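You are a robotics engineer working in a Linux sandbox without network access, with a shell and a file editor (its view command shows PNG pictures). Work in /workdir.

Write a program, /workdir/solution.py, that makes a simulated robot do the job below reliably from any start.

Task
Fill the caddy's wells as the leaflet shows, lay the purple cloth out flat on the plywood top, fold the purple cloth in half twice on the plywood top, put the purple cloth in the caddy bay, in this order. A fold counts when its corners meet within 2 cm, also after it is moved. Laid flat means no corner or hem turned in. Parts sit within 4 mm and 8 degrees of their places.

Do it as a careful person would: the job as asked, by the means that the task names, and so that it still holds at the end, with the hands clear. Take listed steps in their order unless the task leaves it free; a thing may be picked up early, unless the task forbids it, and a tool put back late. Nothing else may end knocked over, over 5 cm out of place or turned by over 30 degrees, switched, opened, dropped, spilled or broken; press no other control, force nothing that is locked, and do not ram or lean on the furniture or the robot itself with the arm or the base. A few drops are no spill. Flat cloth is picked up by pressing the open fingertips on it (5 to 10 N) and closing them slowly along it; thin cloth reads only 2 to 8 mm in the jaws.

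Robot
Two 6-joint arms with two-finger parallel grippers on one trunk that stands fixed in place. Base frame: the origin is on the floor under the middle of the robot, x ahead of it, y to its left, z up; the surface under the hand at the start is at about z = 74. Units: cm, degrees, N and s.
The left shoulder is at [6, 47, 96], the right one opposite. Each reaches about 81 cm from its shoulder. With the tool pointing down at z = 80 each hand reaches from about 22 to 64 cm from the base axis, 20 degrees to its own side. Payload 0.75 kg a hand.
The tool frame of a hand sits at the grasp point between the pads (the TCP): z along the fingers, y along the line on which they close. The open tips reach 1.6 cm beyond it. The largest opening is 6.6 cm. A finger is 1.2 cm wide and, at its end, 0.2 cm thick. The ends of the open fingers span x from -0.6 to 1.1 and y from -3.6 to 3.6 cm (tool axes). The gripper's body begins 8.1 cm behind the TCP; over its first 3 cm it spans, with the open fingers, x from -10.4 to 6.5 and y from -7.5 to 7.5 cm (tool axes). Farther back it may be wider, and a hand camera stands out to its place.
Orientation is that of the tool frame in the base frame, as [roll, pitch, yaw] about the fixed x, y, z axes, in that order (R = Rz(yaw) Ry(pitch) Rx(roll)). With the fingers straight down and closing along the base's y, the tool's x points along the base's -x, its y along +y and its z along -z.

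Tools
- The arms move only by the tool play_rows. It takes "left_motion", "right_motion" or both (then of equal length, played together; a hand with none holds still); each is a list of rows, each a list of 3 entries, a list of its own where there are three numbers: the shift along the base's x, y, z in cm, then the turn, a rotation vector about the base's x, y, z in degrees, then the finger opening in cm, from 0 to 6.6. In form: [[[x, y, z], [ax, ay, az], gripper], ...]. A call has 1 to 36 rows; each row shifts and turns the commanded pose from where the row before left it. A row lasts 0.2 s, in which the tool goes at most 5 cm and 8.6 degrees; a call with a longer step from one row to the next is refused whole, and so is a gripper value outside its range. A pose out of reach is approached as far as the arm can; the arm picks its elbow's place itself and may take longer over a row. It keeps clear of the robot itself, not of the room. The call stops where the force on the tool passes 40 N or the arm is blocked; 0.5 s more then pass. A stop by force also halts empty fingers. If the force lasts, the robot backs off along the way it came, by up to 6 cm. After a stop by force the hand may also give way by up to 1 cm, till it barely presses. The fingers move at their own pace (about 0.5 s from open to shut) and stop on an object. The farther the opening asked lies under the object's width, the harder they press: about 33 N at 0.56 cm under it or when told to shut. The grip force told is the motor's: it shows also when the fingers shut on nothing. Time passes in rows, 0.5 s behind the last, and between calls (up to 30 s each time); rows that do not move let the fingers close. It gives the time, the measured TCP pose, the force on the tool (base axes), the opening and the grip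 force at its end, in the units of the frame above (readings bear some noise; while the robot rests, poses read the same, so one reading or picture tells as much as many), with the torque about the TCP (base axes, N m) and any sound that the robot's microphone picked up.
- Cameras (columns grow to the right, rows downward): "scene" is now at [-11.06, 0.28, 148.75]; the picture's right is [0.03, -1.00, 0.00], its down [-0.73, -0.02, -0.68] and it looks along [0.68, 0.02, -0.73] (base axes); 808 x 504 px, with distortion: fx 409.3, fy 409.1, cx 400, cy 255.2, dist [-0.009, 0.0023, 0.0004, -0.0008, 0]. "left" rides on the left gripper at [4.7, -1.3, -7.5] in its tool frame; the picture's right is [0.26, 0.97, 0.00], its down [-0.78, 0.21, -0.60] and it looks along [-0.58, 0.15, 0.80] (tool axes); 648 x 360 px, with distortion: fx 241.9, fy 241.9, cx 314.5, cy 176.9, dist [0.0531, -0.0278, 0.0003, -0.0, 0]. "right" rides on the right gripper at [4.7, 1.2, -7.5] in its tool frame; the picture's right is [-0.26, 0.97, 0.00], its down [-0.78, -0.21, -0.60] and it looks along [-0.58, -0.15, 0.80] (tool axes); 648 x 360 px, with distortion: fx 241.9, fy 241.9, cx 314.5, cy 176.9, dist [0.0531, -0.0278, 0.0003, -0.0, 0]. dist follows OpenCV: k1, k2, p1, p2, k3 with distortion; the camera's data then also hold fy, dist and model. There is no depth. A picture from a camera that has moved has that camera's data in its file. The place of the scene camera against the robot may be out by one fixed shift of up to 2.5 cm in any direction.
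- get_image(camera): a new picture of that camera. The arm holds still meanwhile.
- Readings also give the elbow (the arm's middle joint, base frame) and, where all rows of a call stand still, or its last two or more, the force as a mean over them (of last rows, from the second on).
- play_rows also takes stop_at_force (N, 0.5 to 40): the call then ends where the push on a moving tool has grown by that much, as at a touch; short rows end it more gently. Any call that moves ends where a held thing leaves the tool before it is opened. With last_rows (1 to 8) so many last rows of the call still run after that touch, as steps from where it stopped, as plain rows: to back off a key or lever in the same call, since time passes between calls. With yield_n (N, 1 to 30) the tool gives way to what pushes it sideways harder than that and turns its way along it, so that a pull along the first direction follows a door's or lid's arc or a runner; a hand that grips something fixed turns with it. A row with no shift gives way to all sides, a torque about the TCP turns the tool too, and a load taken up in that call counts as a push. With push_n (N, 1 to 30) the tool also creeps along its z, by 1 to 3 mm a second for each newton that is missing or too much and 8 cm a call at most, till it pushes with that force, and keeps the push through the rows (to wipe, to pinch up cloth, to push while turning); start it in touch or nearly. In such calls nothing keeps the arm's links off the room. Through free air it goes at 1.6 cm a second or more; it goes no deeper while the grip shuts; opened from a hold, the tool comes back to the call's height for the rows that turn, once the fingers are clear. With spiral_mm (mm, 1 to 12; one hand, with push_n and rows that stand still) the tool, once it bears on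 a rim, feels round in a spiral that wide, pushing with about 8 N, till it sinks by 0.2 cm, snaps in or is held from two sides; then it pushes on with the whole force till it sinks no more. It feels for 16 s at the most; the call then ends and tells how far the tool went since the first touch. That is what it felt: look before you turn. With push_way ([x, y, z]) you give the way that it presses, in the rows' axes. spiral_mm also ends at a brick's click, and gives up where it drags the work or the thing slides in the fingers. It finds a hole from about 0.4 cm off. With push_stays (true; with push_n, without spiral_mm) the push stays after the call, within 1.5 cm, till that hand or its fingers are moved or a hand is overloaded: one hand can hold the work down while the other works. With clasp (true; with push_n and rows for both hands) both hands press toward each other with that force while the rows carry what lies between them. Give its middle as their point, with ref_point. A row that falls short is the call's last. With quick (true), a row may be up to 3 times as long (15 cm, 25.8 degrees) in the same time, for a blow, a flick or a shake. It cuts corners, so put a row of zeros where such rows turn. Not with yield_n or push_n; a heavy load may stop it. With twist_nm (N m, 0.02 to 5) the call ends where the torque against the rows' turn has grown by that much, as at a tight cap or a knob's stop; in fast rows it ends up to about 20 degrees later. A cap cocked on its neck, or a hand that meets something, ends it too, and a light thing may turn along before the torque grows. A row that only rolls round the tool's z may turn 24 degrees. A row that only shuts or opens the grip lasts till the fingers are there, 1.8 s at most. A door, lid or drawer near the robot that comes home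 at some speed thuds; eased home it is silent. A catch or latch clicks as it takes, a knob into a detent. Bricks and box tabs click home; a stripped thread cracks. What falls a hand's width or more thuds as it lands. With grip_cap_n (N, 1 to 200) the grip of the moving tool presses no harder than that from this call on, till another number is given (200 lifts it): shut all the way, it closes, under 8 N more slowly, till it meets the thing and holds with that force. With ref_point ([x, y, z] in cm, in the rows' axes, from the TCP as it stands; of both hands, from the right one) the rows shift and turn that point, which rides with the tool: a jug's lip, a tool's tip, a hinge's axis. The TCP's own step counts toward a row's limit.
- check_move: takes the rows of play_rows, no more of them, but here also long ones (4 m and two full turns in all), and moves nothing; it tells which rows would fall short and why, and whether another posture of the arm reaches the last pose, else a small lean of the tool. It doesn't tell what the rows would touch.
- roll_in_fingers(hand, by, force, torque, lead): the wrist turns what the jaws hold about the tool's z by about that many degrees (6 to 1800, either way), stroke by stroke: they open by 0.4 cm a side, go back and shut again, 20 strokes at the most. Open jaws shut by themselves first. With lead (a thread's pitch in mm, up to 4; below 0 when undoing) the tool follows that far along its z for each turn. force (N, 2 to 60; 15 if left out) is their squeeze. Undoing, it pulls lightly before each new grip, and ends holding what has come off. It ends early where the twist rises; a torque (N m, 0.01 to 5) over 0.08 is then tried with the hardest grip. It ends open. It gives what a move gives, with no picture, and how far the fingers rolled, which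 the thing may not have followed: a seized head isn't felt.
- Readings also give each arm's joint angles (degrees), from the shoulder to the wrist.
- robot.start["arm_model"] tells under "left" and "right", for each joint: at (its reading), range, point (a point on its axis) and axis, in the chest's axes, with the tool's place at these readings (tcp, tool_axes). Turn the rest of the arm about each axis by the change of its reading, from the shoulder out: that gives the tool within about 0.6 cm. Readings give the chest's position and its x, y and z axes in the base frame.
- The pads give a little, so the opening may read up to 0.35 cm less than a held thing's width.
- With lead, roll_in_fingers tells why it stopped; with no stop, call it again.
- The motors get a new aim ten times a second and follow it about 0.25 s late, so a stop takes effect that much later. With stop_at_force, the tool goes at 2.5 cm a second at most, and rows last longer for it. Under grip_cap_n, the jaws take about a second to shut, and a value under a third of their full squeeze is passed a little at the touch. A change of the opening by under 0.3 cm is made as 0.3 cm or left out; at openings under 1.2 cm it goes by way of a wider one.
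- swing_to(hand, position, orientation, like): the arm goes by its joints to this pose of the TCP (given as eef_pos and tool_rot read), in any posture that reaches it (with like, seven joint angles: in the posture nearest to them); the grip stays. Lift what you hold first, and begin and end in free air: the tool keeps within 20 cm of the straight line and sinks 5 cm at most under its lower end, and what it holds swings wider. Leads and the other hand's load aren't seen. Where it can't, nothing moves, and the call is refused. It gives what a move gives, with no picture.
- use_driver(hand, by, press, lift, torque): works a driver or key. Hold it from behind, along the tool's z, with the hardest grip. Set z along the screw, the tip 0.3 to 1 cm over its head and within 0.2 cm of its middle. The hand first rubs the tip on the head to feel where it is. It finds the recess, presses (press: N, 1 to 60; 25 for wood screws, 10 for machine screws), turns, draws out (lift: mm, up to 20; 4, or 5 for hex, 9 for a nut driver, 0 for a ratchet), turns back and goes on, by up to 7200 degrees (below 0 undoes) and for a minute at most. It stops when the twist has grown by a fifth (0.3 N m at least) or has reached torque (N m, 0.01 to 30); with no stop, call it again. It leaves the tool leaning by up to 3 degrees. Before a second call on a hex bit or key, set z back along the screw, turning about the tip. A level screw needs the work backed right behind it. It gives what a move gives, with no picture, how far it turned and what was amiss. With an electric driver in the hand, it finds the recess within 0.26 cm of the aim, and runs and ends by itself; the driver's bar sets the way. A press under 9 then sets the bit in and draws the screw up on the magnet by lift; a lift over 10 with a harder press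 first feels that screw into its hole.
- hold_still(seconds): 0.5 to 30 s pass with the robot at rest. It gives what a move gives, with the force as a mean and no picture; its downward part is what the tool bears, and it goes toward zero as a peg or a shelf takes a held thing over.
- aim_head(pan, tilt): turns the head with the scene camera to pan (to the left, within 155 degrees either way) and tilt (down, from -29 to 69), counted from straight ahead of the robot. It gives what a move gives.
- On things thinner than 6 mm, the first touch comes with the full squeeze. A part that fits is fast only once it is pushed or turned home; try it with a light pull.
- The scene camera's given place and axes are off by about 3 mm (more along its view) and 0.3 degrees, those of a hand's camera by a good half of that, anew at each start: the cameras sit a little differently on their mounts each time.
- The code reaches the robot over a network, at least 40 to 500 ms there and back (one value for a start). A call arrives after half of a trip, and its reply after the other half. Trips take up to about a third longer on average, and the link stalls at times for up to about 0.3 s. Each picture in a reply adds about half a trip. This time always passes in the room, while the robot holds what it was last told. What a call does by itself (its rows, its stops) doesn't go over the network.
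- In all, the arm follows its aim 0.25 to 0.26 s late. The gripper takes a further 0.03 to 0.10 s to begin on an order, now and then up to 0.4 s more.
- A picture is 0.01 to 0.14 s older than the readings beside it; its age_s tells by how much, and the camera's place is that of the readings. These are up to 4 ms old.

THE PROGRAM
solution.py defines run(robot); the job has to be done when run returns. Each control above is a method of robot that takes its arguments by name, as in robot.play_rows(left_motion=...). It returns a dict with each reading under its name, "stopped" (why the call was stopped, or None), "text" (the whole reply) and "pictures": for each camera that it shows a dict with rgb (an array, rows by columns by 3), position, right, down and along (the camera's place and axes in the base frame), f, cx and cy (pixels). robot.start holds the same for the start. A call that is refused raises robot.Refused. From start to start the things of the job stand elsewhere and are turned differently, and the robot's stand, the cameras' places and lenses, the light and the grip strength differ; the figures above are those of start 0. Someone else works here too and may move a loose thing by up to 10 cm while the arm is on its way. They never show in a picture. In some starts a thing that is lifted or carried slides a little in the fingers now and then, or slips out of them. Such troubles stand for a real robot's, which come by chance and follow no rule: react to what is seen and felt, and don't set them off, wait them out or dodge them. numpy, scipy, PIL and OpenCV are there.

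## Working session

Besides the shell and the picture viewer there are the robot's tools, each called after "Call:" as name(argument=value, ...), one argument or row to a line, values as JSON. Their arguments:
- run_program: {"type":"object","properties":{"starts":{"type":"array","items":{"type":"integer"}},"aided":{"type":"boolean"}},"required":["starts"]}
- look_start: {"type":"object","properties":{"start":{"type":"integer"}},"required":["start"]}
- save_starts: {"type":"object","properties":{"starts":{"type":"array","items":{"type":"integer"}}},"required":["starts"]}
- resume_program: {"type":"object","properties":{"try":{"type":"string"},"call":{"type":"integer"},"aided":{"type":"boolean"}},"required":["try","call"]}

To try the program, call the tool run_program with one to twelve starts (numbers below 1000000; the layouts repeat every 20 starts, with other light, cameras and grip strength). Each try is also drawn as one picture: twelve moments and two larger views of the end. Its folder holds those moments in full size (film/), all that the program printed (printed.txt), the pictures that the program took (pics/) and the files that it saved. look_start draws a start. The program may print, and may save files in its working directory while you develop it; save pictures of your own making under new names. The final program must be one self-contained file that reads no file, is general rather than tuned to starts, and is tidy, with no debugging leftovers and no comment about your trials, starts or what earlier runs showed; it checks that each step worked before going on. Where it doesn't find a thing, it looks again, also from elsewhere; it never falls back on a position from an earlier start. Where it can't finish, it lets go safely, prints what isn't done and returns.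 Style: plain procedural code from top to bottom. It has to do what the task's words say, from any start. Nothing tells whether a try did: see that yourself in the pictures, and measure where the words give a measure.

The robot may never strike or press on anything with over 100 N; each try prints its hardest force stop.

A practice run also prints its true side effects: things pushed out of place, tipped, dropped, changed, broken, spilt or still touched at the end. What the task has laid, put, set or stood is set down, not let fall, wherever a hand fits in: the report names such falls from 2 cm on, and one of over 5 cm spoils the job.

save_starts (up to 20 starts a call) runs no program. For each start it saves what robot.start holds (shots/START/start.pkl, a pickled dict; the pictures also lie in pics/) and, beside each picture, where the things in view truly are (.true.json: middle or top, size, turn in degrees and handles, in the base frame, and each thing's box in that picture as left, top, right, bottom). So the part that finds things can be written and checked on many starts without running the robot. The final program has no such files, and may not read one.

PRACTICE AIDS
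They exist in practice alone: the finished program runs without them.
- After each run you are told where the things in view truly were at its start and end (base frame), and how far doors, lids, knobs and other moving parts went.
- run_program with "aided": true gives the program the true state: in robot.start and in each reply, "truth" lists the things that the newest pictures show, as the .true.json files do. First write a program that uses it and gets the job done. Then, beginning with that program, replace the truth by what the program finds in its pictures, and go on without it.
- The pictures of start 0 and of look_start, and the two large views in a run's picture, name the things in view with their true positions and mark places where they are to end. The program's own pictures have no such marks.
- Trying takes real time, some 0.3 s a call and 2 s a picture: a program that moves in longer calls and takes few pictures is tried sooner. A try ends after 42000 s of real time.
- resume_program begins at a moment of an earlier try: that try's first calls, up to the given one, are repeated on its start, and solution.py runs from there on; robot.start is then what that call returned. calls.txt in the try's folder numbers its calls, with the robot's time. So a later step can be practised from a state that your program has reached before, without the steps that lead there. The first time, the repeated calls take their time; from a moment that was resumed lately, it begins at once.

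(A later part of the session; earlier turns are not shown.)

```bash
cd /workdir && cat src/main.py src/packet.py src/fold.py
```

```text
# ------------------------------------------------------------ the whole job


def measures(box, least, most):
    note("measures", box and box[2])
    return box is not None and np.all(box[2] > least) and np.all(box[2] < most)


def fold_twice(job, middle, yaw, slack):
    """Fold the flat cloth in half and, if its layers have come out even, once more. Gives its box then, or None."""
    _gaps(job, "flat")  # DEV
    strip = box_on_top(job) if fold_once(job, middle, yaw) else None
    _gaps(job, "fold1")  # DEV
    if strip: note('STRIP', box_from_above(job, strip)[0])  # DEV
    box = fold_again(job, strip, THICKEST[2] + slack) if measures(strip, (13.3, 28.3), (16.3, 31.2)) else None
    box = box and measured_box(job, box)[0]
    _gaps(job, "fold2")  # DEV
    return box


def fold_and_stow(job):
    """Lay the cloth flat, fold it and put it in the bay, beginning anew where a step goes wrong. Gives what isn't done."""
    undone, box = "the cloth is not laid flat, folded and put in the bay", None
    for slack in (0, 0, 0.01, 0.02, 0.5, 0.5, 0.5):
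        park(job, "left")
        track_caddy(job, scene_look(job))
        quarters = 0
        if not measures(box, 12.5, 17.5):
            flat = lay_flat(job, folding_place(job))
            note("FLAT", flat)
            if flat is None:
                break
            undone, box, quarters = "the cloth is not folded and put in the bay", fold_twice(job, *flat, slack), 2
        if measures(box, 12.5, 17.5):
            if put_in_bay(job, box, quarters, THICKEST[4] + slack):
                if not settle_in_bay(job, box[2]):
                    return "the folded cloth doesn't lie well in the bay"
                return None if measures(box, 13.3, 16.3) else "the corners of the cloth in the bay may not meet"
            undone, box = "the folded cloth is not in the bay", box_on_top(job)
    return undone


def do_job(job):
    """Gives what isn't done, or None."""
    move_together(job, {hand: [(PARK[hand], tool_rot(0))] for hand in HANDS}, step=4.8, turn=8)
    if not find_caddy(job):
        return "nothing is done, for the caddy wasn't found"
    if job["robot"].truth: _shift(job)  # DEV
    for hand in HANDS:
        if not any(calibrate(job, hand) for _ in range(2)):
            return f"nothing is done, for the {hand} hand couldn't see the caddy"
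        park(job, hand)
    if job["v"]["skip"]: job["seated"] = set(PARTS)  # DEV
    if not fill_wells(job):
        return "the cloth is untouched, and these parts are not in their wells: " + ", ".join(sorted(set(PARTS) - job["seated"]))
    park(job, "right")
    return fold_and_stow(job)


def run(robot):
    robot = _Spy(robot)  # DEV
    job = new_job(robot)
    job["v"] = _variant(job)  # DEV
    try:
        undone = do_job(job)
        for hand in HANDS:
            park(job, hand)
    except robot.Refused as refusal:
        undone = f"the job was broken off, for a move was refused ({refusal})"
    print("Not done: " + undone if undone else "Done.")
    note("END", undone); _gaps(job, "end")


# -------------------------------------- the second fold, and into the bay

# All layers of a folded cloth are held only by their faces, where they stand out over the top's left edge.
HEM_OVERHANG, JAWS_OUT, FACE_LEAN, FACE_OPENING = 2.0, 0.25, 75, 6.0
# The jaws count the layers at the corners: a tip that is turned in makes one more. The most that one, two and four layers read.
THICKEST = {1: 0.18, 2: 0.29, 4: 0.45}
# The upper half is laid so much longer than the lower, for it creeps back when the cloth is carried.
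UPPER_LEAD = 0.45
# A fresh fold stands up in a loop. Fingers that press this far from the packet's middle keep clear of it.
CLEAR_OF_LOOP = (1, -2)
# The way of the fingertips in the second fold: as shares of their reach from its line, along and up, and the tool's lean.
TURNING = ((0.8, 0.27, 50), (0.5, 0.55, 25), (0.0, 0.82, -5), (-0.5, 0.62, -35), (-0.88, 0.28, -45))
# How far right of the bay's middle the folded cloth's edge is seen when it lies in the middle.
SEEN_IN_BAY = 8.65


def folded_box(outline):
    """Middle, yaw (within 45 degrees) and the sides along x and y of the rectangle that fits the outline."""
    yaw = wrap(cv2.minAreaRect(outline.astype(np.float32))[2], 90)
    low, high = np.percentile(turned(outline, -yaw), [4, 96], axis=0)
    return turned((low + high) / 2, yaw), yaw, high - low


def fitted_box(points, box):
    """The box made to fit these points of its rim; a side that they don't show stays where it is."""
    middle, yaw, size = box

    def misses(values, scale):
        local = turned(points - middle, -yaw - values[4])
        gaps = np.c_[values[:2] - local, local - values[2:4]]
        ranked = np.sort(gaps, 1)
        return np.r_[ranked[:, 3] * (ranked[:, 2] < -1.0), 0.3 * scale * (values - np.r_[-size / 2, size / 2, 0])]

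    values = np.r_[-size / 2, size / 2, 0]
    for scale in (1.0, 0.3):
        values = least_squares(misses, values, args=(scale,), loss="cauchy", f_scale=scale).x
    return middle + turned((values[:2] + values[2:4]) / 2, yaw + values[4]), yaw + values[4], values[2:4] - values[:2]


def box_from_above(job, box, azimuth=0):
    """The box of the folded cloth as the left hand's camera sees it, or None; and the picture. Of a strip it sees the open side."""
    outline, seen, cam = close_outline(job, "left", box[0] + [5.0 if box[2][1] > 22 else -0.5, 0], 33, tool_rot(azimuth))
    if seen.sum() < 60:
        return None, cam
    if seen.mean() > 0.9:
        box = folded_box(outline)
    box = fitted_box(outline[seen], box)
    note("box", box, seen.mean())
    return box, cam


def box_on_top(job):
    """The box of the folded cloth as the head sees it, or None."""
    outline = look_at_cloth(job)
    return None if outline is None else folded_box(outline)


def measured_box(job, expected):
    """The box from above and the picture; where the cloth doesn't lie as expected, the head looks for it first."""
    box, cam = box_from_above(job, expected)
    if box is None or np.abs(box[2] - expected[2]).max() > 2 or np.linalg.norm(box[0] - expected[0]) > 4:
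        box = box_on_top(job)
        note("LOOK AGAIN", expected, box)
        if box is not None:
            box, cam = box_from_above(job, box)
    return box, cam


def edge_place(job, box):
    """The place on the top's left edge where the folded cloth is pushed over it."""
    x = max(box[0][0], 35.0, near_edge(job) + 10)
    return np.array([x, left_edge(job, x)])


def hang_over_edge(job, box, quarters, overhang):
    """Turn the folded cloth by so many quarter turns and push its left end over the top's edge. Gives its box there and the edge's y, or None."""
    length, (x, edge) = box[2][1], edge_place(job, box)
    for count in range(-quarters, 4):
        (middle, yaw, size), turns_left = box, max(-count, 0)
        swing, end = 100 * (turns_left > 0), np.array([x, edge + overhang - 7 - 6 * turns_left])
        press = np.array(CLEAR_OF_LOOP) if turns_left == 2 else turned([0, length / 2 - 7], swing)
        shove(job, middle + turned(press, yaw), yaw, swing - yaw, end)
        box, cam = measured_box(job, (end - turned(press, swing), 0.0, size))
        if box is None or abs(box[2][1] - length) > 4:
            return None
        middle, yaw, size = box
        if turns_left:
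            _gaps(job, "turned")  # DEV
            continue
        box = (middle + turned([0, (length - size[1]) / 2], yaw), yaw, np.array([size[0], length]))
        edge = edge_in_hand(job, cam, middle[0], 9.5)
        note("overhang", box[0][1] + length / 2 - edge, yaw, "seen", middle[1] + size[1] / 2 - edge); _gaps(job, "shoved")
        if abs(box[0][1] + length / 2 - edge - overhang) < 0.37 + 0.11 * count and abs(yaw) < 4 + count:
            return box, edge
    return None


def face_pose(job, xy, height, yaw, lean, slant):
    """The pose with the fingertips at this place, pointing down and to the right by lean and away from the robot by slant."""
    rot = rot_z(yaw) @ rot_x(-lean) @ tool_rot(0, slant)
    return at_height(xy, job["table"] + height) - rot @ TIP, rot


def below_rim(job, spot, gap, height, yaw, lean, slant):
    """The pose with the lower of the open fingertips this far outside the top's edge, and this high."""
    pos, rot = face_pose(job, spot + [0, gap + 0.5 * abs(math.sin(math.radians(slant)))], height, yaw, lean, slant)
    return pos - rot[:, 1] * FACE_OPENING / 2, rot


def easiest(job, choices, poses_of):
    """The choice whose poses are least awkward for the left hand; each choice begins with its own cost."""
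    costs = [choice[0] + sum(max(awkwardness(job, "left", pose, 1.0) - 5, 0) for pose in poses_of(*choice[1:])) for choice in choices]
    note("easiest", min(costs), choices[int(np.argmin(costs))])
    return choices[int(np.argmin(costs))][1:]


def face_attitude(job, spot, yaw, slants):
    """The handiest lean, and the handiest of these slants, for a grip at this spot of the edge."""
    choices = [(0.3 * abs(lean - FACE_LEAN) + 0.1 * slant, lean, slant) for lean in range(45, 81, 5) for slant in slants]
    return easiest(job, choices, lambda lean, slant: [below_rim(job, spot, 4, -2.3, yaw, lean, slant)])


def grip_faces(job, spot, attitude):
    """Close the left hand on the cloth that stands out at this spot of the edge, the lower finger rising along the top's side."""
    cross_to(job, "left", below_rim(job, spot, 4, 2.5, *attitude), FACE_OPENING)
    move(job, "left", [below_rim(job, spot, 4, -2.3, *attitude)], step=2.5)
    arrive(job, {"left": below_rim(job, spot, 1.2, -2.3, *attitude)}, 0.25, 2, step=1.5)
    low = below_rim(job, spot, JAWS_OUT, -1.9, *attitude)
    move(job, "left", [low], step=0.6, rest=1)
    _flaps(job, "open", ["left"], attitude[0], True)  # DEV
    drift = face_pose(job, spot + [0, JAWS_OUT], 0.4, *attitude)[0] - low[0]
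    play(job, "left", [(drift / 5, np.zeros(3), grip) for grip in (5.0, 4.0, 3.0, 2.0, 1.0)] + still_rows(0, 2), grip_cap_n=200)
    _flaps(job, "shut", ["left"], attitude[0], True)  # DEV


def leave_faces(job, spot, attitude):
    """Open the left hand at this spot of the edge and take it away, leaving the cloth as it lies."""
    set_grip(job, "left", 2.0)
    move(job, "left", [below_rim(job, spot, 1.2, -2.3, *attitude)], FACE_OPENING, step=0.6, rest=2)
    move(job, "left", [below_rim(job, spot, 4, height, *attitude) for height in (-2.3, 2.5)], step=2.5)


def release_faces(job, way):
    """Open the fingers a little and draw them off the cloth along way, level at first."""
    set_grip(job, "left", job["left"]["opening"] + 1.3)
    pose = aimed_pose(job, "left")
    move(job, "left", [(pose[0] + at_height(way * far, high), pose[1]) for far, high in ((1.5, 0.5), (3.0, 2.5), (3.0, 8))], step=1.5)


def lifting_path(job, yaw, slant):
    """The poses in which the cloth is lifted from a grip at the edge."""
    spot = fingertips(job, "left")[:2]
    return [face_pose(job, spot - direction(yaw + 90) * far, high, yaw, lean, slant)
            for far, high, lean in ((1.75, 5, 45), (6, 11.5, 22), (12, 18, 12))]


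def unfold(job, spot, attitude):
    """Work the jaws outward from their grip till they hold only what stands out farthest, and draw the cloth out by that."""
    out, stride = 0.8, 0.3
    for _ in range(14):
        out += stride
        set_grip(job, "left", 2.0)
        move(job, "left", [face_pose(job, spot + [0, out], 0.2, *attitude)], step=0.5, rest=1)
        set_grip(job, "left", 0, 3)
        note("UNFOLD", out, fingertips(job, "left")[1] - spot[1], job["left"]["opening"])
        if not holds_cloth(job, ["left"]):
            stride = -0.2
        elif stride < 0 or job["left"]["opening"] < THICKEST[1]:
            break
    draw_out(job, lifting_path(job, attitude[0], attitude[2]), 0)


def take_by_faces(job, box, quarters, overhang, across, slants, thickest):
    """Push the folded cloth over the edge and grip it there, so far across from its middle line. Gives its box and the hand's slant.

    The corners on that side are felt first; if they are too thick, the cloth is unfolded. Gives None then, or if the grip fails."""
    for turns in (quarters, 0, 0):
        placed = hang_over_edge(job, box, turns, overhang)
        if placed is None:
            return None
        box, edge = placed
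        yaw, along = box[1], direction(box[1] + 90)
        lines = [box[0] + turned([far, 0], yaw) for far in (math.copysign(box[2][0] / 2 - 1.3, across), across)]
        corners, spot = (line + along * (edge - line[1]) / along[1] for line in lines)
        attitude = (yaw, *face_attitude(job, corners, yaw, (0, 10, 20, -10)))
        grip_faces(job, corners, attitude)
        note("GAUGE", job["left"]["opening"], thickest); _gaps(job, "gauge")
        if job["left"]["opening"] > thickest:
            unfold(job, corners, attitude)
            return None
        leave_faces(job, corners, attitude)
        lean, slant = face_attitude(job, spot, yaw, slants)
        grip_faces(job, spot, (yaw, lean, slant))
        if THINNEST_HOLD < job["left"]["opening"] < 2.0:
            return box, slant
        release_faces(job, along)
    return None


def resting_corner(job, middle, yaw):
    """Where the head sees the far corner of the strip's right end, in the strip's axes."""
    outline = outline_of(scene_look(job), job["table"] + 0.2)
    points = np.zeros((0, 2)) if outline is None else turned(outline - middle, -yaw)
    return np.array([edge_along(points, 0, HALF / 2, 4 - HALF, 3), edge_along(points, 1, -HALF, 3.5, 3)])


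def fold_again(job, box, thickest):
    """Turn the strip's left half over onto its right half. Gives the box where it should then lie, or None."""
    taken = take_by_faces(job, box, 0, HEM_OVERHANG, 2.0, (0, 10, 20), thickest)
    if taken is None:
        return None
    (middle, yaw, size), slant = taken
    along, tips = direction(yaw + 90), fingertips(job, "left")[:2]
    reach = (tips - middle) @ along
    line, corner = tips - reach * along, resting_corner(job, middle, yaw)
    arc = [face_pose(job, line + along * far * reach, high * reach, yaw, lean, slant) for far, high, lean in TURNING]
    carry(job, {"left": arc[:3]}, step=2.2, rest=1)
    drift = turned(np.nan_to_num(resting_corner(job, middle, yaw) - corner), yaw)
    note("DRIFT", drift); _flaps(job, "arc 2", ["left"], yaw)
    held = carry(job, {"left": [(pos + at_height(drift, 0), rot) for pos, rot in arc[3:]]}, step=2.2)
    arrive(job, {"left": face_pose(job, line + drift - along * (reach + UPPER_LEAD), 1.5, yaw, TURNING[-1][2], slant)}, 0.25, 2, step=1.5)
    _flaps(job, "laid 2", ["left"], yaw, True)  # DEV
    release_faces(job, -along)
    return (middle + drift - along * HALF / 2, yaw, np.array([size[0], HALF])) if held else None


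def bay_middle(job):
    return caddy_point(job["caddy"], (BAY_END + WALL - CADDY_HALF[0]) / 2, 0, 0)[:2]


def leaning_pose(job, xy, height, yaw, lean, slant):
    """A face pose that leans more where the arm's reach demands it."""
    poses = [face_pose(job, xy, height, yaw, more, slant) for more in range(lean, 88, 3)]
    return max(poses, key=lambda pose: min(joint_margin(joints_at(job, "left", *pose)), 1))


def bay_path(job, grip, short, slant):
    """The poses in which the hanging cloth is set down at the bay's right side and laid back; grip is where it is held, from its middle."""
    yaw, hanging = job["caddy"]["yaw"], HALF / 2 + grip[1] - 0.5
    end = bay_middle(job) + turned(grip + [0, short - 1.0], yaw)
    stops = ((12, hanging + 5.5, 12), (12, hanging + 1.2, 12), (7, hanging - 1.5, 20), (3.5, hanging - 4.5, 28), (1, 4.5 + 0.3 * short, 36), (0, 2.0 + 0.5 * short, 42))
    return [leaning_pose(job, end - direction(yaw + 90) * far, high, yaw, lean, slant) for far, high, lean in stops]


def put_in_bay(job, box, quarters, thickest):
    """Take the folded cloth by its open end, so many quarter turns from the left, and lay it in the bay. Gives whether the hand held it."""
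    overhang, across = HEM_OVERHANG + 0.2, -1.8
    spot, grip = edge_place(job, box) + [across, 0], np.array([across, box[2][1] / 2 - overhang + JAWS_OUT])
    choices = [(0.1 * abs(slant) + 3 * short + 0.1 * math.degrees(math.asin(-bay_path(job, grip, short, slant)[1][1][1, 2])), short, slant)
               for short in (0, 1, 2, 3) for slant in range(-20, 41, 10)]
    short, slant = easiest(job, choices, lambda *choice: bay_path(job, grip, *choice) + [below_rim(job, spot, 4, -2.3, 0, 50, choice[1])])
    taken = take_by_faces(job, box, quarters, overhang, across, [slant], thickest)
    if taken is None:
        return False
    (middle, yaw, _), _ = taken
    along, spot = direction(yaw + 90), fingertips(job, "left")[:2]
    note("grip", grip, turned(spot - middle, -yaw), short, slant)
    track_caddy(job, scene_look(job))
    path, laying = lifting_path(job, yaw, slant), bay_path(job, turned(spot - middle, -yaw), short, slant)
    halfway = leaning_pose(job, np.mean([path[-1][0], laying[0][0]], 0)[:2], 18, yaw, 12, slant)
    held = carry(job, {"left": path + [halfway, laying[0]]}, step=3, rest=2)
    _flaps(job, "hung 3", ["left"], 0, True)  # DEV
    held = held and carry(job, {"left": laying[1:3]}, step=1.4, rest=1)
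    _flaps(job, "landed 3", ["left"], 0, True)  # DEV
    held = held and carry(job, {"left": laying[3:]}, step=1.6, rest=2)
    _flaps(job, "laid 3", ["left"], 0, True)  # DEV
    release_faces(job, 0.6 * along)
    return held


def settle_in_bay(job, size):
    """Draw the folded cloth off the bay's left wall if it lies on that. Gives whether it then lies in the bay."""
    for tries_left in (2, 1, 0):
        box, _ = box_from_above(job, (bay_middle(job), job["caddy"]["yaw"], size), -90)
        if box is None:
            return False
        right = box[0] - turned([0, box[2][1] / 2], box[1])
        offset = turned(right - bay_middle(job), -job["caddy"]["yaw"]) + [0, SEEN_IN_BAY]
        note("in bay", offset, box); _gaps(job, "bay")
        if not (tries_left and 1.2 < offset[1] < 8):
            break
        park(job, "left")
        way = direction(job["caddy"]["yaw"] - 90)
        slide(job, right - 2.5 * way, right + (offset[1] - 2.5) * way, "right", 1.3)
        park(job, "right")
    return np.abs(offset).max() < 2.3 and box[2].max() < 18.5


# --------------------------------------------------------- folding the cloth

# A cloth pinched on its line of symmetry hangs folded in half, and stays so when it is drawn out along the top.
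SIDES = {"left": 1, "right": -1}
# The way of the fingertips in such a lay: how far short of its end, and how high.
LAYING = ((23.5, 16.6), (22.5, 14.3), (13, 11.6), (8, 7.6), (3.2, 3.5), (1.2, 1.9), (0, 0.9))
# A narrow pinch raises a single sharp ridge. A pressing hand tips forward, so the pinch is set a little beyond the middle.
PINCH_OPENING, PINCH_LEAD = 4.1, 0.15


def hem_pinches(job, middle, yaw):
    """For each hand the cost and the orientation of a pinch at the middle of the hem on its side."""
    return {hand: pinch_rot(job, hand, middle + direction(yaw + 90) * side * (HALF - 1.5), yaw + 90, (0, -8, 8, -16))
            for hand, side in SIDES.items()}


def place_cost(job, middle, yaw):
    corners = np.c_[box_corners(middle, yaw, (CLOTH_SIDE, CLOTH_SIDE)), [job["table"]] * 4]
    hem = np.linspace(corners[2], corners[3], 12)
    return (sum(cost for cost, _ in hem_pinches(job, middle, yaw).values()) + 0.3 * abs(yaw)
            + 3 * max(0, near_edge(job) - corners[:, 0].min()) ** 2 + 0.5 * max(0, job["top"][:, 0].min() + 1 - corners[:, 0].min())
            + 20 * max(0, 1 - caddy_distance(job, hem).min()))


def folding_place(job):
    """The middle and yaw at which the flat cloth is best reached by both hands, with a little room for error, and its cost."""
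    first = np.array([near_edge(job) - 1, caddy_point(job["caddy"], 0, CADDY_HALF[1], 0)[1]]) + HALF
    costs = {(x, y): place_cost(job, first + (x, y), 0) for x in range(-1, 11) for y in range(1, 8)}
    spots = [(np.mean([costs[x + dx, y + dy] for dx in (-1, 0, 1) for dy in (-1, 0, 1)]), x, y) for x in range(10) for y in range(2, 7)]
    _, x, y = min(spots)
    return first + (x, y), 0.0, costs[x, y]


def hem_middle(job, hand, middle, yaw, rot):
    """The place for this hand's pinch, between the near and the far hem as its own camera sees them; None if it doesn't."""
    side = SIDES[hand]
    outline, seen, _ = close_outline(job, hand, middle + direction(yaw + 90) * (1.5 + side * 11.5), 28, rot)
    points = turned(outline[seen] - middle, -yaw)
    near, far = (edge_along(points, 0, end * (HALF - 0.3), side * 12, 16) for end in (-1, 1))
    hems = np.array([edge_along(points, 1, side * HALF, end * 6, 6) for end in (-1, 1)])
    note("hem", hand, near, far, hems, "width", far - near)
    if not (np.isfinite(far - near) and np.isfinite(hems).any()):
        return None
    return middle + turned([(near + far) / 2 + PINCH_LEAD, np.nanmean(hems) - side * (1.2 + 1.2 * abs(rot[2, 0]))], yaw)


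def pinch_hems(job, middle, yaw, rots):
    """Pinch the middles of the left and the right hem. Gives the two places, or None."""
    spots = {hand: hem_middle(job, hand, middle, yaw, rots[hand]) for hand in ("right", "left")}
    if any(spot is None for spot in spots.values()):
        return None
    _spots(job, spots)  # DEV
    empty, places = list(HANDS), {}
    for force in (10, 16):
        touch_down(job, {hand: tip_pose(job, spots[hand], 0, rots[hand]) for hand in empty}, PINCH_OPENING, 0.12)
        gather(job, empty, force)
        _flaps(job, "gathered 1", HANDS, yaw)  # DEV
        places |= {hand: (spots[hand] + fingertips(job, hand)[:2]) / 2 for hand in empty}
        lift_off(job, {hand: tip_pose(job, places[hand], 1.5, rots[hand]) for hand in empty})
        _flaps(job, "tent 1", HANDS, yaw)  # DEV
        empty = [hand for hand in HANDS if not holds_cloth(job, [hand])]
        if not empty:
            return places
    let_go(job, HANDS, np.zeros(2), FULL_OPEN)
    return None


def fold_once(job, middle, yaw):
    """Fold the flat cloth in half with both hands. Gives whether they held it to the end."""
    rots = {hand: rot for hand, (_, rot) in hem_pinches(job, middle, yaw).items()}
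    park(job, "left")
    spots = pinch_hems(job, middle, yaw, rots)
    held = spots is not None
    if held:
        line = spots["left"] - spots["right"]
        centre, half = (spots["left"] + spots["right"]) / 2, np.linalg.norm(line) / 2 + 0.15
        end = np.array([max(NEAREST_X + 1.5 + abs(rots["right"][2, 0]), near_edge(job) + 1.5), centre[1] + 1])
        stops = [(centre, heading(line), LAYING[0][1])] + [(end + [short, 0], 90, height) for short, height in LAYING]
        paths = {hand: [reaching_pose(job, hand, xy + side * half * direction(along), height, rot_z(along - heading(line)) @ rots[hand])
                        for xy, along, height in stops] for hand, side in SIDES.items()}
        held = carry(job, {hand: path[:3] for hand, path in paths.items()}, step=2.8, rest=1)
        _flaps(job, "hang 1", HANDS, 0)  # DEV
        held = held and carry(job, {hand: path[3:] for hand, path in paths.items()}, step=2.2, rest=1)
        _flaps(job, "laid 1", HANDS, 0)  # DEV
        let_go(job, HANDS, 0.8 * direction(180), 2.0)
    park(job, "right")
    return held
```

```bash
cd /workdir && cat src/flatten.py
```

```text
# ------------------------------------------------- laying the cloth out flat

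# Drawn along the top, the cloth rolls off the flaps that lie under its trailing side by this share of the way.
UNROLLING = 0.38
HOLD_INSET, ROOM_SIZE = 2.5, (100, 130)
ROOM_CORNER = np.array([0.0, -30.0])
CORNER_REACH, BLUNTEST, CURL_OPENING, FARTHEST_PUSH = 20.9, 0.9, 3.0, 61.5
# A corner that curls under hooks in when it lands first in a fold, as the near ones do: the harm at each corner's place.
CURL_HARM, SHARP_CORNER, RIPPLED_HEM = (0.4, 1, 1, 0), 104, 28.85


def as_complex(points):
    return np.asarray(points, float) @ [1, 1j]


def room_maps(job, keep_in_view=True):
    """Over a grid of the top: by how much each place is out of bounds for the cloth, and for the fingers that draw it."""
    points = lattice(range(ROOM_SIZE[0]), range(ROOM_SIZE[1]), [0]) + at_height(ROOM_CORNER, job["table"])
    hidden = 0 if keep_in_view else job["top"][:, 0].min() + 2.5 - near_edge(job)
    edge, leaflet = inside_top(job, points + [hidden, 0, 0]), leaflet_distance(job, points)
    caddy = caddy_local(job, points)[:, 1] - CADDY_HALF[1]
    reach = np.linalg.norm((points - SHOULDER["left"])[:, :2], axis=1)
    parts = box_distance(caddy_local(job, points)[:, :2], (BAY_END, -CADDY_HALF[1]), CADDY_HALF)
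    for_cloth = np.max([0.5 - edge, 1.5 - caddy, 2.5 - leaflet], 0)
    for_fingers = np.max([4.5 - edge, 4 - caddy, 7 - parts, 7 - leaflet, reach - 65, 25 - reach, NEAREST_X - points[:, 0]], 0)
    return [np.maximum(excess, 0).reshape(ROOM_SIZE) for excess in (for_cloth, for_fingers)]


def excess_at(room, places):
    x, y = places.real - ROOM_CORNER[0] + 0.5, places.imag - ROOM_CORNER[1] + 0.5
    return room[np.clip(x.astype(int), 0, ROOM_SIZE[0] - 1), np.clip(y.astype(int), 0, ROOM_SIZE[1] - 1)]


def holds_on(outline):
    """Places near the cloth's rim for a finger, and for every fifth degree sixteen of them that would push little cloth ahead."""
    places = outline - HOLD_INSET * normals_of(outline, 8)
    places = np.vstack([places[::3]] + [tip["xy"] + direction(tip["inward"]) * HOLD_INSET / math.sin(math.radians(max(tip["angle"], 50) / 2))
                                        for tip in tips_of(outline) for _ in range(3)])
    places = places[depths_in(outline, places) > HOLD_INSET - 0.5]
    ways = np.array([direction(way) for way in range(0, 360, 5)])
    ahead = depths_in(outline[::4], (places[:, None] + 7.5 * ways).reshape(-1, 2)).reshape(-1, len(ways))
    pushed = ndimage.maximum_filter1d(ahead, 17, mode="wrap")
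    table = []
    for way, excess in zip(ways, pushed.T):
        fit = np.flatnonzero(excess <= max(0, excess.min()))
        fit = fit[np.argsort(places[fit] @ turned(way, 90))]
        table.append(fit[np.linspace(0, len(fit) - 1, 16).round().astype(int)])
    return places, np.array(table)


def cloth_model(job, outline, was_flat, within=1.2):
    """The cloth as the planner sees it: rim points with their normals and what they lack, and holds, all from its middle.

    The robot's platform hides the near strip of the top; a cloth that was flat is taken to be so there."""
    seen = (outline[:, 0] > PLATFORM[1][0] + 6) | (inside_top(job, outline) > 1.2)
    squares = squares_for(outline, seen)
    lacks = np.array([ndimage.uniform_filter1d(lacks_of(outline, *square), 3, mode="wrap") for square in squares])
    lack = np.where(lacks.max(0) > np.where(seen, within, 12 if was_flat else 2), lacks.max(0), 0)
    if not lack.any():
        corners = box_corners(*squares[0], (CLOTH_SIDE, CLOTH_SIDE))
        outline = np.linspace(corners, np.roll(corners, -1, 0), 120, endpoint=False, axis=1).reshape(-1, 2)
        lack, lacks = np.zeros(len(outline)), np.zeros((1, len(outline)))
    middle = middle_of(outline)
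    rank = 10 * lack + np.linalg.norm(outline - middle, axis=1)
    picks = [group[np.argmax(rank[group])] for group in np.array_split(np.arange(len(outline)), 30)]
    places, table = holds_on(outline)
    rim, normal, holds = as_complex(outline[picks] - middle), as_complex(normals_of(outline)[picks]), as_complex(places - middle)
    under = (rim - holds[:, None]) / normal
    over_flap = np.abs(under - np.clip(under.real, 0, lacks[0, picks])) < 1.8
    pinned = (over_flap & (lacks[0, picks] > 2)) @ ((normal[:, None] / normal).real > 0.7)
    return {"middle": as_complex(middle), "square": squares[0], "lacks": lack, "rim": rim, "normal": normal, "lack": lack[picks],
            "holds": holds, "table": table, "beside": np.argmin(np.abs(under), 1), "unrolling": UNROLLING * np.where(pinned, 0.3, 1),
            "spread": 11.5 * (area_of(outline) / CLOTH_SIDE ** 2) ** 0.25}


def tried_slides(cloth, rooms, goal, period, plans):
    """The cost of each plan of three slides (heading against the cloth, choice of hold, length), and each slide's ends and spin."""
    count = len(plans)
    middle, spin = np.full(count, cloth["middle"]), np.ones(count, complex)
    opened, cost, ends = np.zeros((count, len(cloth["rim"]))), np.zeros(count), []
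    wanted = np.where(cloth["lack"] > 0, 1.2 * cloth["lack"] + 1.2, 0)
    for weight, (way, choice, length) in zip((1, 1, 2), plans.transpose(1, 2, 0)):
        index = cloth["table"][np.round(way / 5).astype(int) % 72, np.clip(choice * 16, 0, 15).astype(int)]
        length = np.where(length > 2, length, 0)
        rim = cloth["rim"] + cloth["normal"] * np.minimum(opened, cloth["lack"])
        hold = cloth["holds"][index] + (rim - cloth["rim"])[np.arange(count), cloth["beside"][index]]
        pull, start = spin * np.exp(1j * np.radians(way)), middle + spin * hold
        off, first, travel = np.angle(spin * hold / pull), spin, 0
        for share in (1 / 3, 2 / 3, 1):
            before, facing = middle[:, None] + spin[:, None] * rim, spin[:, None] * cloth["normal"]
            swung = 2 * np.arctan(np.tan(off / 2) * np.exp(-share * length * np.abs(hold) / (np.abs(hold) ** 2 + cloth["spread"] ** 2)))
            finger, spin = start + pull * length * share, first * np.exp(1j * (swung - off))
            middle = finger - spin * hold
            after = middle[:, None] + spin[:, None] * rim
            travel = travel - ((after - before) * facing.conj()).real
            outside = excess_at(rooms[0], after).max(1)
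            cost += 0.15 * outside + 0.15 * outside ** 2 + 10 * (length > 0) * excess_at(rooms[1], finger)
        opened += cloth["unrolling"][index] * np.maximum(travel - 3, 0)
        left = np.sqrt(np.maximum(wanted - opened, 0)).sum(1)
        astray = (np.abs(middle + spin * (as_complex(cloth["square"][0]) - cloth["middle"]) - as_complex(goal[0]))
                  + 0.3 * np.abs(wrap(cloth["square"][1] + np.degrees(np.angle(spin)) - goal[1], period)))
        stretched = np.maximum(np.abs(finger - as_complex(SHOULDER["left"][:2])) - FARTHEST_PUSH, 0)
        cost += (length > 0) * (0.5 + 0.02 * length + 10 * excess_at(rooms[1], start) + 10 * stretched)
        cost += weight * (left + 0.02 * astray) if wanted.any() else astray * (0.1 if weight == 1 else 1.0)
        ends.append(np.c_[start, finger, spin])
    return cost + 1000 * (plans[:, 0, 2] <= 2), ends


def best_slide(job, cloth, goal, period=90):
    """Start, end and spin of the first slide of the best plan, which is bred from random ones."""
    rooms, chance = room_maps(job, cloth["lacks"].any()), np.random.default_rng(int(10 * job["time"]))
    plans = chance.random((15000, 3, 3)) * [360, 1, 40] - [0, 0, 4]
    plans[::2, 2, 2] = plans[::4, 1, 2] = 0
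    for width in (1.0, 1.0, 0.7, 0.7, 0.5, 0.3, 0.2, 0.1):
        parents = plans[np.argsort(tried_slides(cloth, rooms, goal, period, plans)[0])[:int(30 + 400 * width)]]
        plans = parents[chance.integers(len(parents), size=5000)]
        plans += chance.normal(size=plans.shape) * [20, 0.25, 5] * width * (chance.random((5000, 3, 1)) < 0.7)
        fresh = chance.random((5000, 3)) < 0.15 * width
        plans[fresh] = chance.random((fresh.sum(), 3)) * [360, 1, 40] - [0, 0, 4]
        plans = np.vstack([parents, plans])
    cost, ends = tried_slides(cloth, rooms, goal, period, plans)
    job["plan"] = [e[np.argmin(cost)] for e in ends]  # DEV
    note("plan", cost.min(), [e.round(0).tolist() for e in job["plan"]])
    start, end, spin = ends[0][np.argmin(cost)]
    return np.array([start.real, start.imag]), np.array([end.real, end.imag]), np.angle(spin, deg=True)


def closer_tip(job, tip):
    """The tip of the cloth as the left hand's camera sees it; None if there is none near its place."""
    rot = pinch_rot(job, "left", tip["xy"], tip["inward"], range(0, 360, 30))[1]
    outline, seen, _ = close_outline(job, "left", tip["xy"], 21, rot)
    tips = [(np.linalg.norm(near["xy"] - tip["xy"]) + abs(wrap(near["inward"] - tip["inward"])) / 20 + near["angle"] / 50, near)
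            for near in (tips_of(outline, 3, 150) if seen.any() else []) if seen[near["index"]]]
    cost, near = min(tips, key=lambda choice: choice[0], default=(np.inf, None))
    note("closer", cost, near and near["xy"] - tip["xy"])
    return near if cost < 12 else None


def pinch_tip(job, tip):
    """Pinch the cloth just inside a tip, wider and farther in each time. Gives the hand's orientation if it holds, else None."""
    inward = direction(tip["inward"])
    cost, rot = pinch_rot(job, "left", tip["xy"] + 3 * inward, tip["inward"], range(0, 360, 15))
    for opening in (4.6, 5.6, FULL_OPEN) if cost < 90 else ():
        pose = tip_pose(job, tip["xy"] + inward * (opening / 2 + 0.6), 0, rot)
        move(job, "left", [raised(pose, 4), raised(pose, 0.2)], opening, step=3)
        if gather(job, ["left"], 6):
            return rot
        move(job, "left", [raised(pose, 3)])
    move(job, "left", [raised(aimed_pose(job, "left"), 6)], FULL_OPEN)
    return None


def draw_out(job, lifting, azimuth):
    """Lift the held cloth through these poses and on till it hangs free, and draw it out on the top. Gives where it was let go, or None."""
    way = direction(0 if abs(azimuth) <= 90 else 180)
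    laying = tool_rot(wrap(azimuth, 180))
    middle = np.array([np.clip(job["top"][:, 0].min() + 24, 47, 53), job["top"][:, 1].max() - 15])
    path = [reaching_pose(job, "left", middle + way * far, height, laying) for far, height in ((-23.5, 39), (-4.5, 21), (14.5, 3), (17.5, 1))]
    note("lay", way, middle, [round(joint_margin(joints_at(job, "left", *p))) for p in path])
    held = carry(job, {"left": lifting + path}, step=4.2)
    let_go(job, ["left"], way, 3.5)
    return middle + 17.5 * way if held else None


def hang_and_lay(job, tip):
    """Pinch the cloth at a tip and draw it out with its flaps underneath. Gives where the tip was left, or None."""
    tip = closer_tip(job, tip)
    rot = None if tip is None else pinch_tip(job, tip)
    if rot is None:
        return None
    lifted = reaching_pose(job, "left", fingertips(job, "left")[:2], 16, rot)
    return draw_out(job, [lifted], wrap(180 + heading(-rot[:, 0]) - tip["inward"]))


def best_tip(job, outline, last, aside):
    """The tip to lift the cloth by: sharp, within reach, and far from where it was last held or else from its middle.

    With aside, it is the one farthest from the cloth's longest chord instead."""
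    anchor = middle_of(outline) - 3 if last is None else last
    room, tips = room_maps(job)[1], tips_of(outline, bluntest=175)
    first = outline[np.argmax(np.linalg.norm(outline - middle_of(outline), axis=1))]
    across = turned(unit(outline[np.argmax(np.linalg.norm(outline - first, axis=1))] - first), 90)
    return max(tips, key=lambda tip: (2 * abs((tip["xy"] - first) @ across) if aside else np.linalg.norm(tip["xy"] - anchor))
               - tip["angle"] / 20 - 3 * excess_at(room, as_complex([tip["xy"] + 3 * direction(tip["inward"])]))[0])


def tuck_of(outline, cloth, aim):
    """Of the stretches of the rim that are turned in, the one that faces most nearly toward aim: its heading, middle and width."""
    normals, ways, lacks = as_complex(normals_of(outline)), np.arange(0, 360, 3), cloth["lacks"]
    shares = np.exp(-(wrap(np.angle(normals, deg=True) - ways[:, None]) / 15) ** 2) * lacks ** 2
    weights = shares.sum(1)
    peaks = np.flatnonzero((weights == ndimage.maximum_filter1d(weights, 15, mode="wrap")) & (weights > 0.4 * weights.max()))
    share = shares[peaks[np.argmin(np.abs(wrap(ways[peaks] - aim)))]]
    facing, middle = np.angle(share @ normals, deg=True), middle_of(outline)
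    far = np.average(outline - middle, 0, share) @ direction(facing)
    return facing, middle + far * direction(facing), lacks[share > 0.2 * share.max()].max()


def corner_of(_, cloth, aim):
    """Of the corners of the cloth's square, the one that points most nearly toward aim: its heading, place and no width."""
    middle, yaw = cloth["square"]
    facing = aim + wrap(yaw + 45 - aim, 90)
    return facing, middle + CORNER_REACH * direction(facing), 0.0


def bring_round(job, outline, part_of, aim, goal, facing):
    """Slide the cloth till the part of its rim that now faces toward aim lies near the goal with that facing.

    Gives that part's heading, place and width, and the outline; or None."""
    for _ in range(10):
        cloth = cloth_model(job, outline, False, 0.8)
        if part_of is tuck_of and not cloth["lack"].any():
            break
        aim, place, width = part_of(outline, cloth, aim)
        note("tuck", aim, place, width, "goal", goal)
        if abs(wrap(aim - facing)) < 22 and np.linalg.norm(place - goal) < 6.5:
            return aim, place, width, outline
        start, end, spin = best_slide(job, dict(cloth, lack=0 * cloth["lack"], square=(place, aim)), (goal, facing), 360)
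        slide(job, start, end)
        aim, outline = aim + spin, look_at_cloth(job)
        if outline is None:
            break
        _see(job, area_of(outline) / 900, 0, -1)  # DEV
    return None


def bring_to_edge(job, outline, part_of, aim):
    x = max(near_edge(job) + 23, 45)
    return bring_round(job, outline, part_of, aim, np.array([x, left_edge(job, x) - 5]), 90)


def open_over_edge(job, outline, aim):
    """Push a tucked stretch of the rim over the top's left edge, let it drop open there, and draw the cloth back.

    A wide flap is left alone, for its weight would pull the cloth off the top."""
    brought = bring_to_edge(job, outline, tuck_of, aim)
    if brought is not None and brought[2] < 9.5 and area_of(brought[3]) > 0.8 * CLOTH_SIDE ** 2:
        aim, place, width, outline = brought
        start = place - direction(aim) * (np.clip(width, 2, 7) + 6.1)
        end = np.array([place[0], left_edge(job, place[0]) - 2.3])
        shove(job, start, aim - 90, wrap(90 - aim), end, np.clip(width - 1, 4, 6))
        opposite = end - [0, np.max((start - outline) @ direction(aim)) - 4]
        slide(job, opposite, opposite - [0, 20])


def corner_view(job, corner, azimuths):
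    """The handiest pose from which the left hand's camera sees a corner aslant, looking along one of these azimuths; or None."""
    views = []
    for azimuth in azimuths:
        for distance, tilt in ((23, 22), (29, 22), (35, 22), (29, 32)):
            pose = viewing_pose(job, "left", at_height(corner, job["table"]), distance, tool_rot(azimuth, tilt))
            q = joints_at(job, "left", *pose)
            if joint_margin(q) > 2 and q[2] < 143 and clearance(job, pose[0] + hand_points(FULL_OPEN) @ pose[1].T).min() > 2.5:
                views.append((distance + 0.3 * tilt + 0.05 * np.abs(q - job["left"]["q"]).max(), pose))
    return min(views, key=lambda view: view[0], default=(0, None))[1]


def meeting_of_hems(points, corner, inward):
    """Where the two hems meet, of which these points show the straight parts, and the direction into the cloth there; or None."""
    for width in (2.5, 0.8):
        starts, ways = [], []
        for along in (inward - 45, inward + 45):
            local = turned(points - corner, -along)
            local = local[(np.abs(local[:, 1]) < width) & (local[:, 0] > 4.3) & (local[:, 0] < 13)]
            if len(local) < 10:
                return None
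            middle = local.mean(0)
            slope = (local[:, 0] - middle[0]) @ local[:, 1] / (np.sum((local[:, 0] - middle[0]) ** 2) + 10)
            starts.append(corner + turned(middle, along))
            ways.append(turned(unit([1, slope]), along))
        corner = starts[0] + ways[0] * np.linalg.solve(np.c_[ways[0], -ways[1]], starts[1] - starts[0])[0]
        inward = heading(ways[0] + ways[1])
    return corner, inward


def look_at_corner(job, corner, inward, turns):
    """Look at a corner, turned by one of these angles from its inward direction.

    Gives where its hems meet, the direction inward, how far the tip falls short of there, and the picture; or None."""
    pose = corner_view(job, corner + 2 * direction(inward), inward + np.array(turns))
    if pose is None:
        return None
    cross_to(job, "left", pose, FULL_OPEN, rest=2)
    resync(job, ["left"])
    outline, seen, cam = outline_in_hand(job, "left")
    met = meeting_of_hems(outline[seen], corner, inward)
    if met is None:
        return None
    gaps = np.linalg.norm(outline - met[0], axis=1)
    note("corner", met[0], met[1], "short", gaps.min(), "view", wrap(heading(-pose[1][:, 0]) - inward), seen[np.argmin(gaps)]); _corner_truth(job, met[0])
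    return (*met, gaps.min(), cam) if seen[np.argmin(gaps)] else None


def corner_faults(job, square, passed, bluntest):
    """Look at the corners from outside or from the side, where a raised tip falls short like one that is turned in.

    Gives the heading of the first such corner, or None; and the headings of those that have passed, now or before."""
    middle, yaw = square
    facings = sorted(yaw + 45 + 90 * np.arange(4), key=lambda facing: abs(wrap(facing - 90)))
    passed = [facing for facing in facings if any(abs(wrap(facing - old)) < 45 for old in passed)]
    for facing in facings:
        corner = middle + CORNER_REACH * direction(facing)
        on_top = min(corner[0] - near_edge(job), inside_top(job, corner)) > -2
        sight = look_at_corner(job, corner, facing + 180, range(-90, 91, 15)) if on_top and facing not in passed else None
        if sight and sight[2] > bluntest:
            return facing, passed
        passed += [facing] * bool(sight)
    return None, passed


def curl_down(job, x, edge):
    """Draw the corner that hangs over the top's edge back with one fingertip, while the other bends it down along the top's side."""
    rot = rot_x(-18) @ tool_rot(0)
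    poses = [(np.array([x, edge + out, job["table"] + high]) - rot @ (TIP + [0, CURL_OPENING / 2, 0]), rot)
             for out, high in ((-2.5, 6), (-2, 1), (1, 0.3), (1, -0.7))]
    cross_to(job, "left", poses[0], CURL_OPENING, rest=2)
    resync(job, ["left"])
    move(job, "left", poses[1:2], step=2)
    arrive(job, {"left": poses[2]}, 0.25, 2, step=1)
    move(job, "left", poses[3:], step=0.5)
    stroke(job, ["left"], 6, CURL_OPENING, [0, -1.0, 0])
    _curling(job, edge)  # DEV
    stroke(job, ["left"], 6, FULL_OPEN, rot[:, 1] * (CURL_OPENING - FULL_OPEN) / 2 - [0, 0.7, 0])
    _curling(job, edge)  # DEV
    pose = aimed_pose(job, "left")
    move(job, "left", [(pose[0] + [0, 1, 2], rot), raised(pose, 8)], rest=2)
    resync(job, ["left"])


def dress_corner(job, outline, aim):
    """Open out the corner that points toward aim by bending it down at the top's left edge. Gives whether it got there."""
    brought = bring_to_edge(job, outline, corner_of, aim)
    sight = brought and look_at_corner(job, brought[1], brought[0] + 180, (180, 165, 195))
    if sight:
        corner, inward, _, cam = sight
        edge = edge_in_hand(job, cam, corner[0], 3)
        shove(job, corner + 9.3 * direction(inward), wrap(inward + 90), wrap(-90 - inward), np.array([corner[0], edge - 2.3]), 2.3)
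        curl_down(job, corner[0], edge)
        outline = look_at_cloth(job)
    if sight and outline is not None:
        opposite = outline[np.argmin(outline[:, 1])]
        start = opposite + 4 * unit(middle_of(outline) - opposite)
        slide(job, start, start - [0, 12])
    return brought is not None


def only_corners_lack(outline, cloth):
    corners = box_corners(*cloth["square"], (CLOTH_SIDE, CLOTH_SIDE))
    lacking = outline[cloth["lacks"] > 0] if cloth["lacks"].any() else corners
    return cloth["lacks"].max() < 3.5 and np.linalg.norm(lacking[:, None] - corners, axis=2).min(1).max() < 8


def hem_survey(job, middle, yaw):
    """How round the corners look from inside, anticlockwise from the far left one, and the length of the shorter side hem."""
    roundness, lengths = [], []
    for side in (1, -1):
        outline, seen, _ = close_outline(job, "left", middle + direction(yaw + 90) * side * 14.5, 28, tool_rot(yaw + 90 * side))
        points = turned(outline[seen] - middle, -yaw)
        lengths += [np.ptp([edge_along(points, 0, end * (HALF - 0.3), side * 12, 16) for end in (-1, 1)])]
        tips = [tip for tip in (tips_of(outline, 1.5, 150) if seen.any() else []) if seen[tip["index"]]]
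        for end in (side, -side):
            corner = middle + turned([end * HALF, side * HALF], yaw)
            roundness += [min((tip["angle"] for tip in tips if np.linalg.norm(tip["xy"] - corner) < 3.5), default=0)]
    note("SURVEY", np.array(roundness), np.array(lengths)); _gaps(job, "survey")
    return np.maximum(np.array(roundness) - SHARP_CORNER, 0), np.nan_to_num(lengths, nan=CLOTH_SIDE).min()


def ready_to_fold(job, outline, square, goal):
    """Whether the flat cloth will fold well as it lies. If not, turn its curled corners to the far side, or draw out its ripples."""
    middle, yaw = square
    roundness, length = hem_survey(job, middle, yaw)
    harms = [np.roll(roundness, quarters) @ CURL_HARM for quarters in range(4)]
    if harms[0] > min(harms) + 5:
        bring_round(job, outline, corner_of, yaw - 45 - 90 * np.argmin(harms), goal[0] + CORNER_REACH * direction(-45), -45)
    elif length < RIPPLED_HEM:
        start = middle + direction(yaw) * (HALF - HOLD_INSET)
        slide(job, start, start + direction(yaw) * 5)
    else:
        return True
    return False


def lay_flat(job, goal):
    """Open the cloth out and bring it to where it can be folded. Gives its middle and yaw there, or None."""
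    least, idle, lays, last, lack, cures, dressings, passed, leeway, surveys = np.inf, 0, 0, None, np.inf, 0, 0, [], 9, 0
    for _ in range(70):
        if job["time"] > DEV_LIMIT: return None  # DEV
        outline = look_at_cloth(job)
        if outline is None:
            return None
        share = area_of(outline) / CLOTH_SIDE ** 2
        span = 2 * cv2.minEnclosingCircle(outline.astype(np.float32))[1]
        _see(job, share, span, idle)  # DEV
        stuck = idle >= (2 if share < 0.55 else 3 if share < 0.76 else 7)
        if stuck or share < 0.28 or (0 <= lays < 3 and share < 0.55 and span < 37):
            last = hang_and_lay(job, best_tip(job, outline, last, stuck and share < 0.6))
            least, idle, lays, lack, cures, passed = np.inf, 0, max(lays, 0) + 1, np.inf, 0, []
            continue
        cloth = cloth_model(job, outline, lack == 0, 1.6 if lack == 0 else min(1.1 + 0.12 * cures, 1.35))
        if lack == 0 and cloth["lack"].any():
            passed = []
        if dressings < 6 and only_corners_lack(outline, cloth):
            facing, passed = corner_faults(job, cloth["square"], passed, BLUNTEST + 0.1 * dressings)
            note("FAULT", facing, passed)
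            if facing is not None:
                passed = [old + 90 - facing for old in passed] * dress_corner(job, outline, facing)
                least, idle, lack, dressings = np.inf, 0, np.inf, dressings + 1
                continue
            if len(passed) == 4:
                cloth = cloth_model(job, outline, True, 1.8)
        lack = np.sqrt(cloth["lack"]).sum()
        note("lack", lack, cloth["lack"].max(), cloth["square"])
        if lack == 0:
            note("place", cloth["square"][0] - goal[0], cloth["square"][1], place_cost(job, *cloth["square"]), goal[2], leeway)
            if place_cost(job, *cloth["square"]) < goal[2] + leeway:
                if surveys == 3 or ready_to_fold(job, outline, cloth["square"], goal):
                    return cloth["square"]
                surveys += 1
                continue
            leeway = min(leeway + 2, 25)
        idle = 0 if lack < (0.88 if share > 0.6 else 0.94) * least or lack == 0 else idle + 1
        least, lays, last = min(least, lack), -1, None
        if idle >= (1 if cures else 2) and share > 0.76 and cloth["lack"].max() < (10.5 if share > 0.82 else 6.5):
            open_over_edge(job, outline, -90 if cures else 90)
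            cures, passed = cures + 1, []
        else:
            start, end, spin = best_slide(job, cloth, goal)
            slide(job, start, end)
            passed = [old + spin for old in passed if lack == 0]
    return None
```

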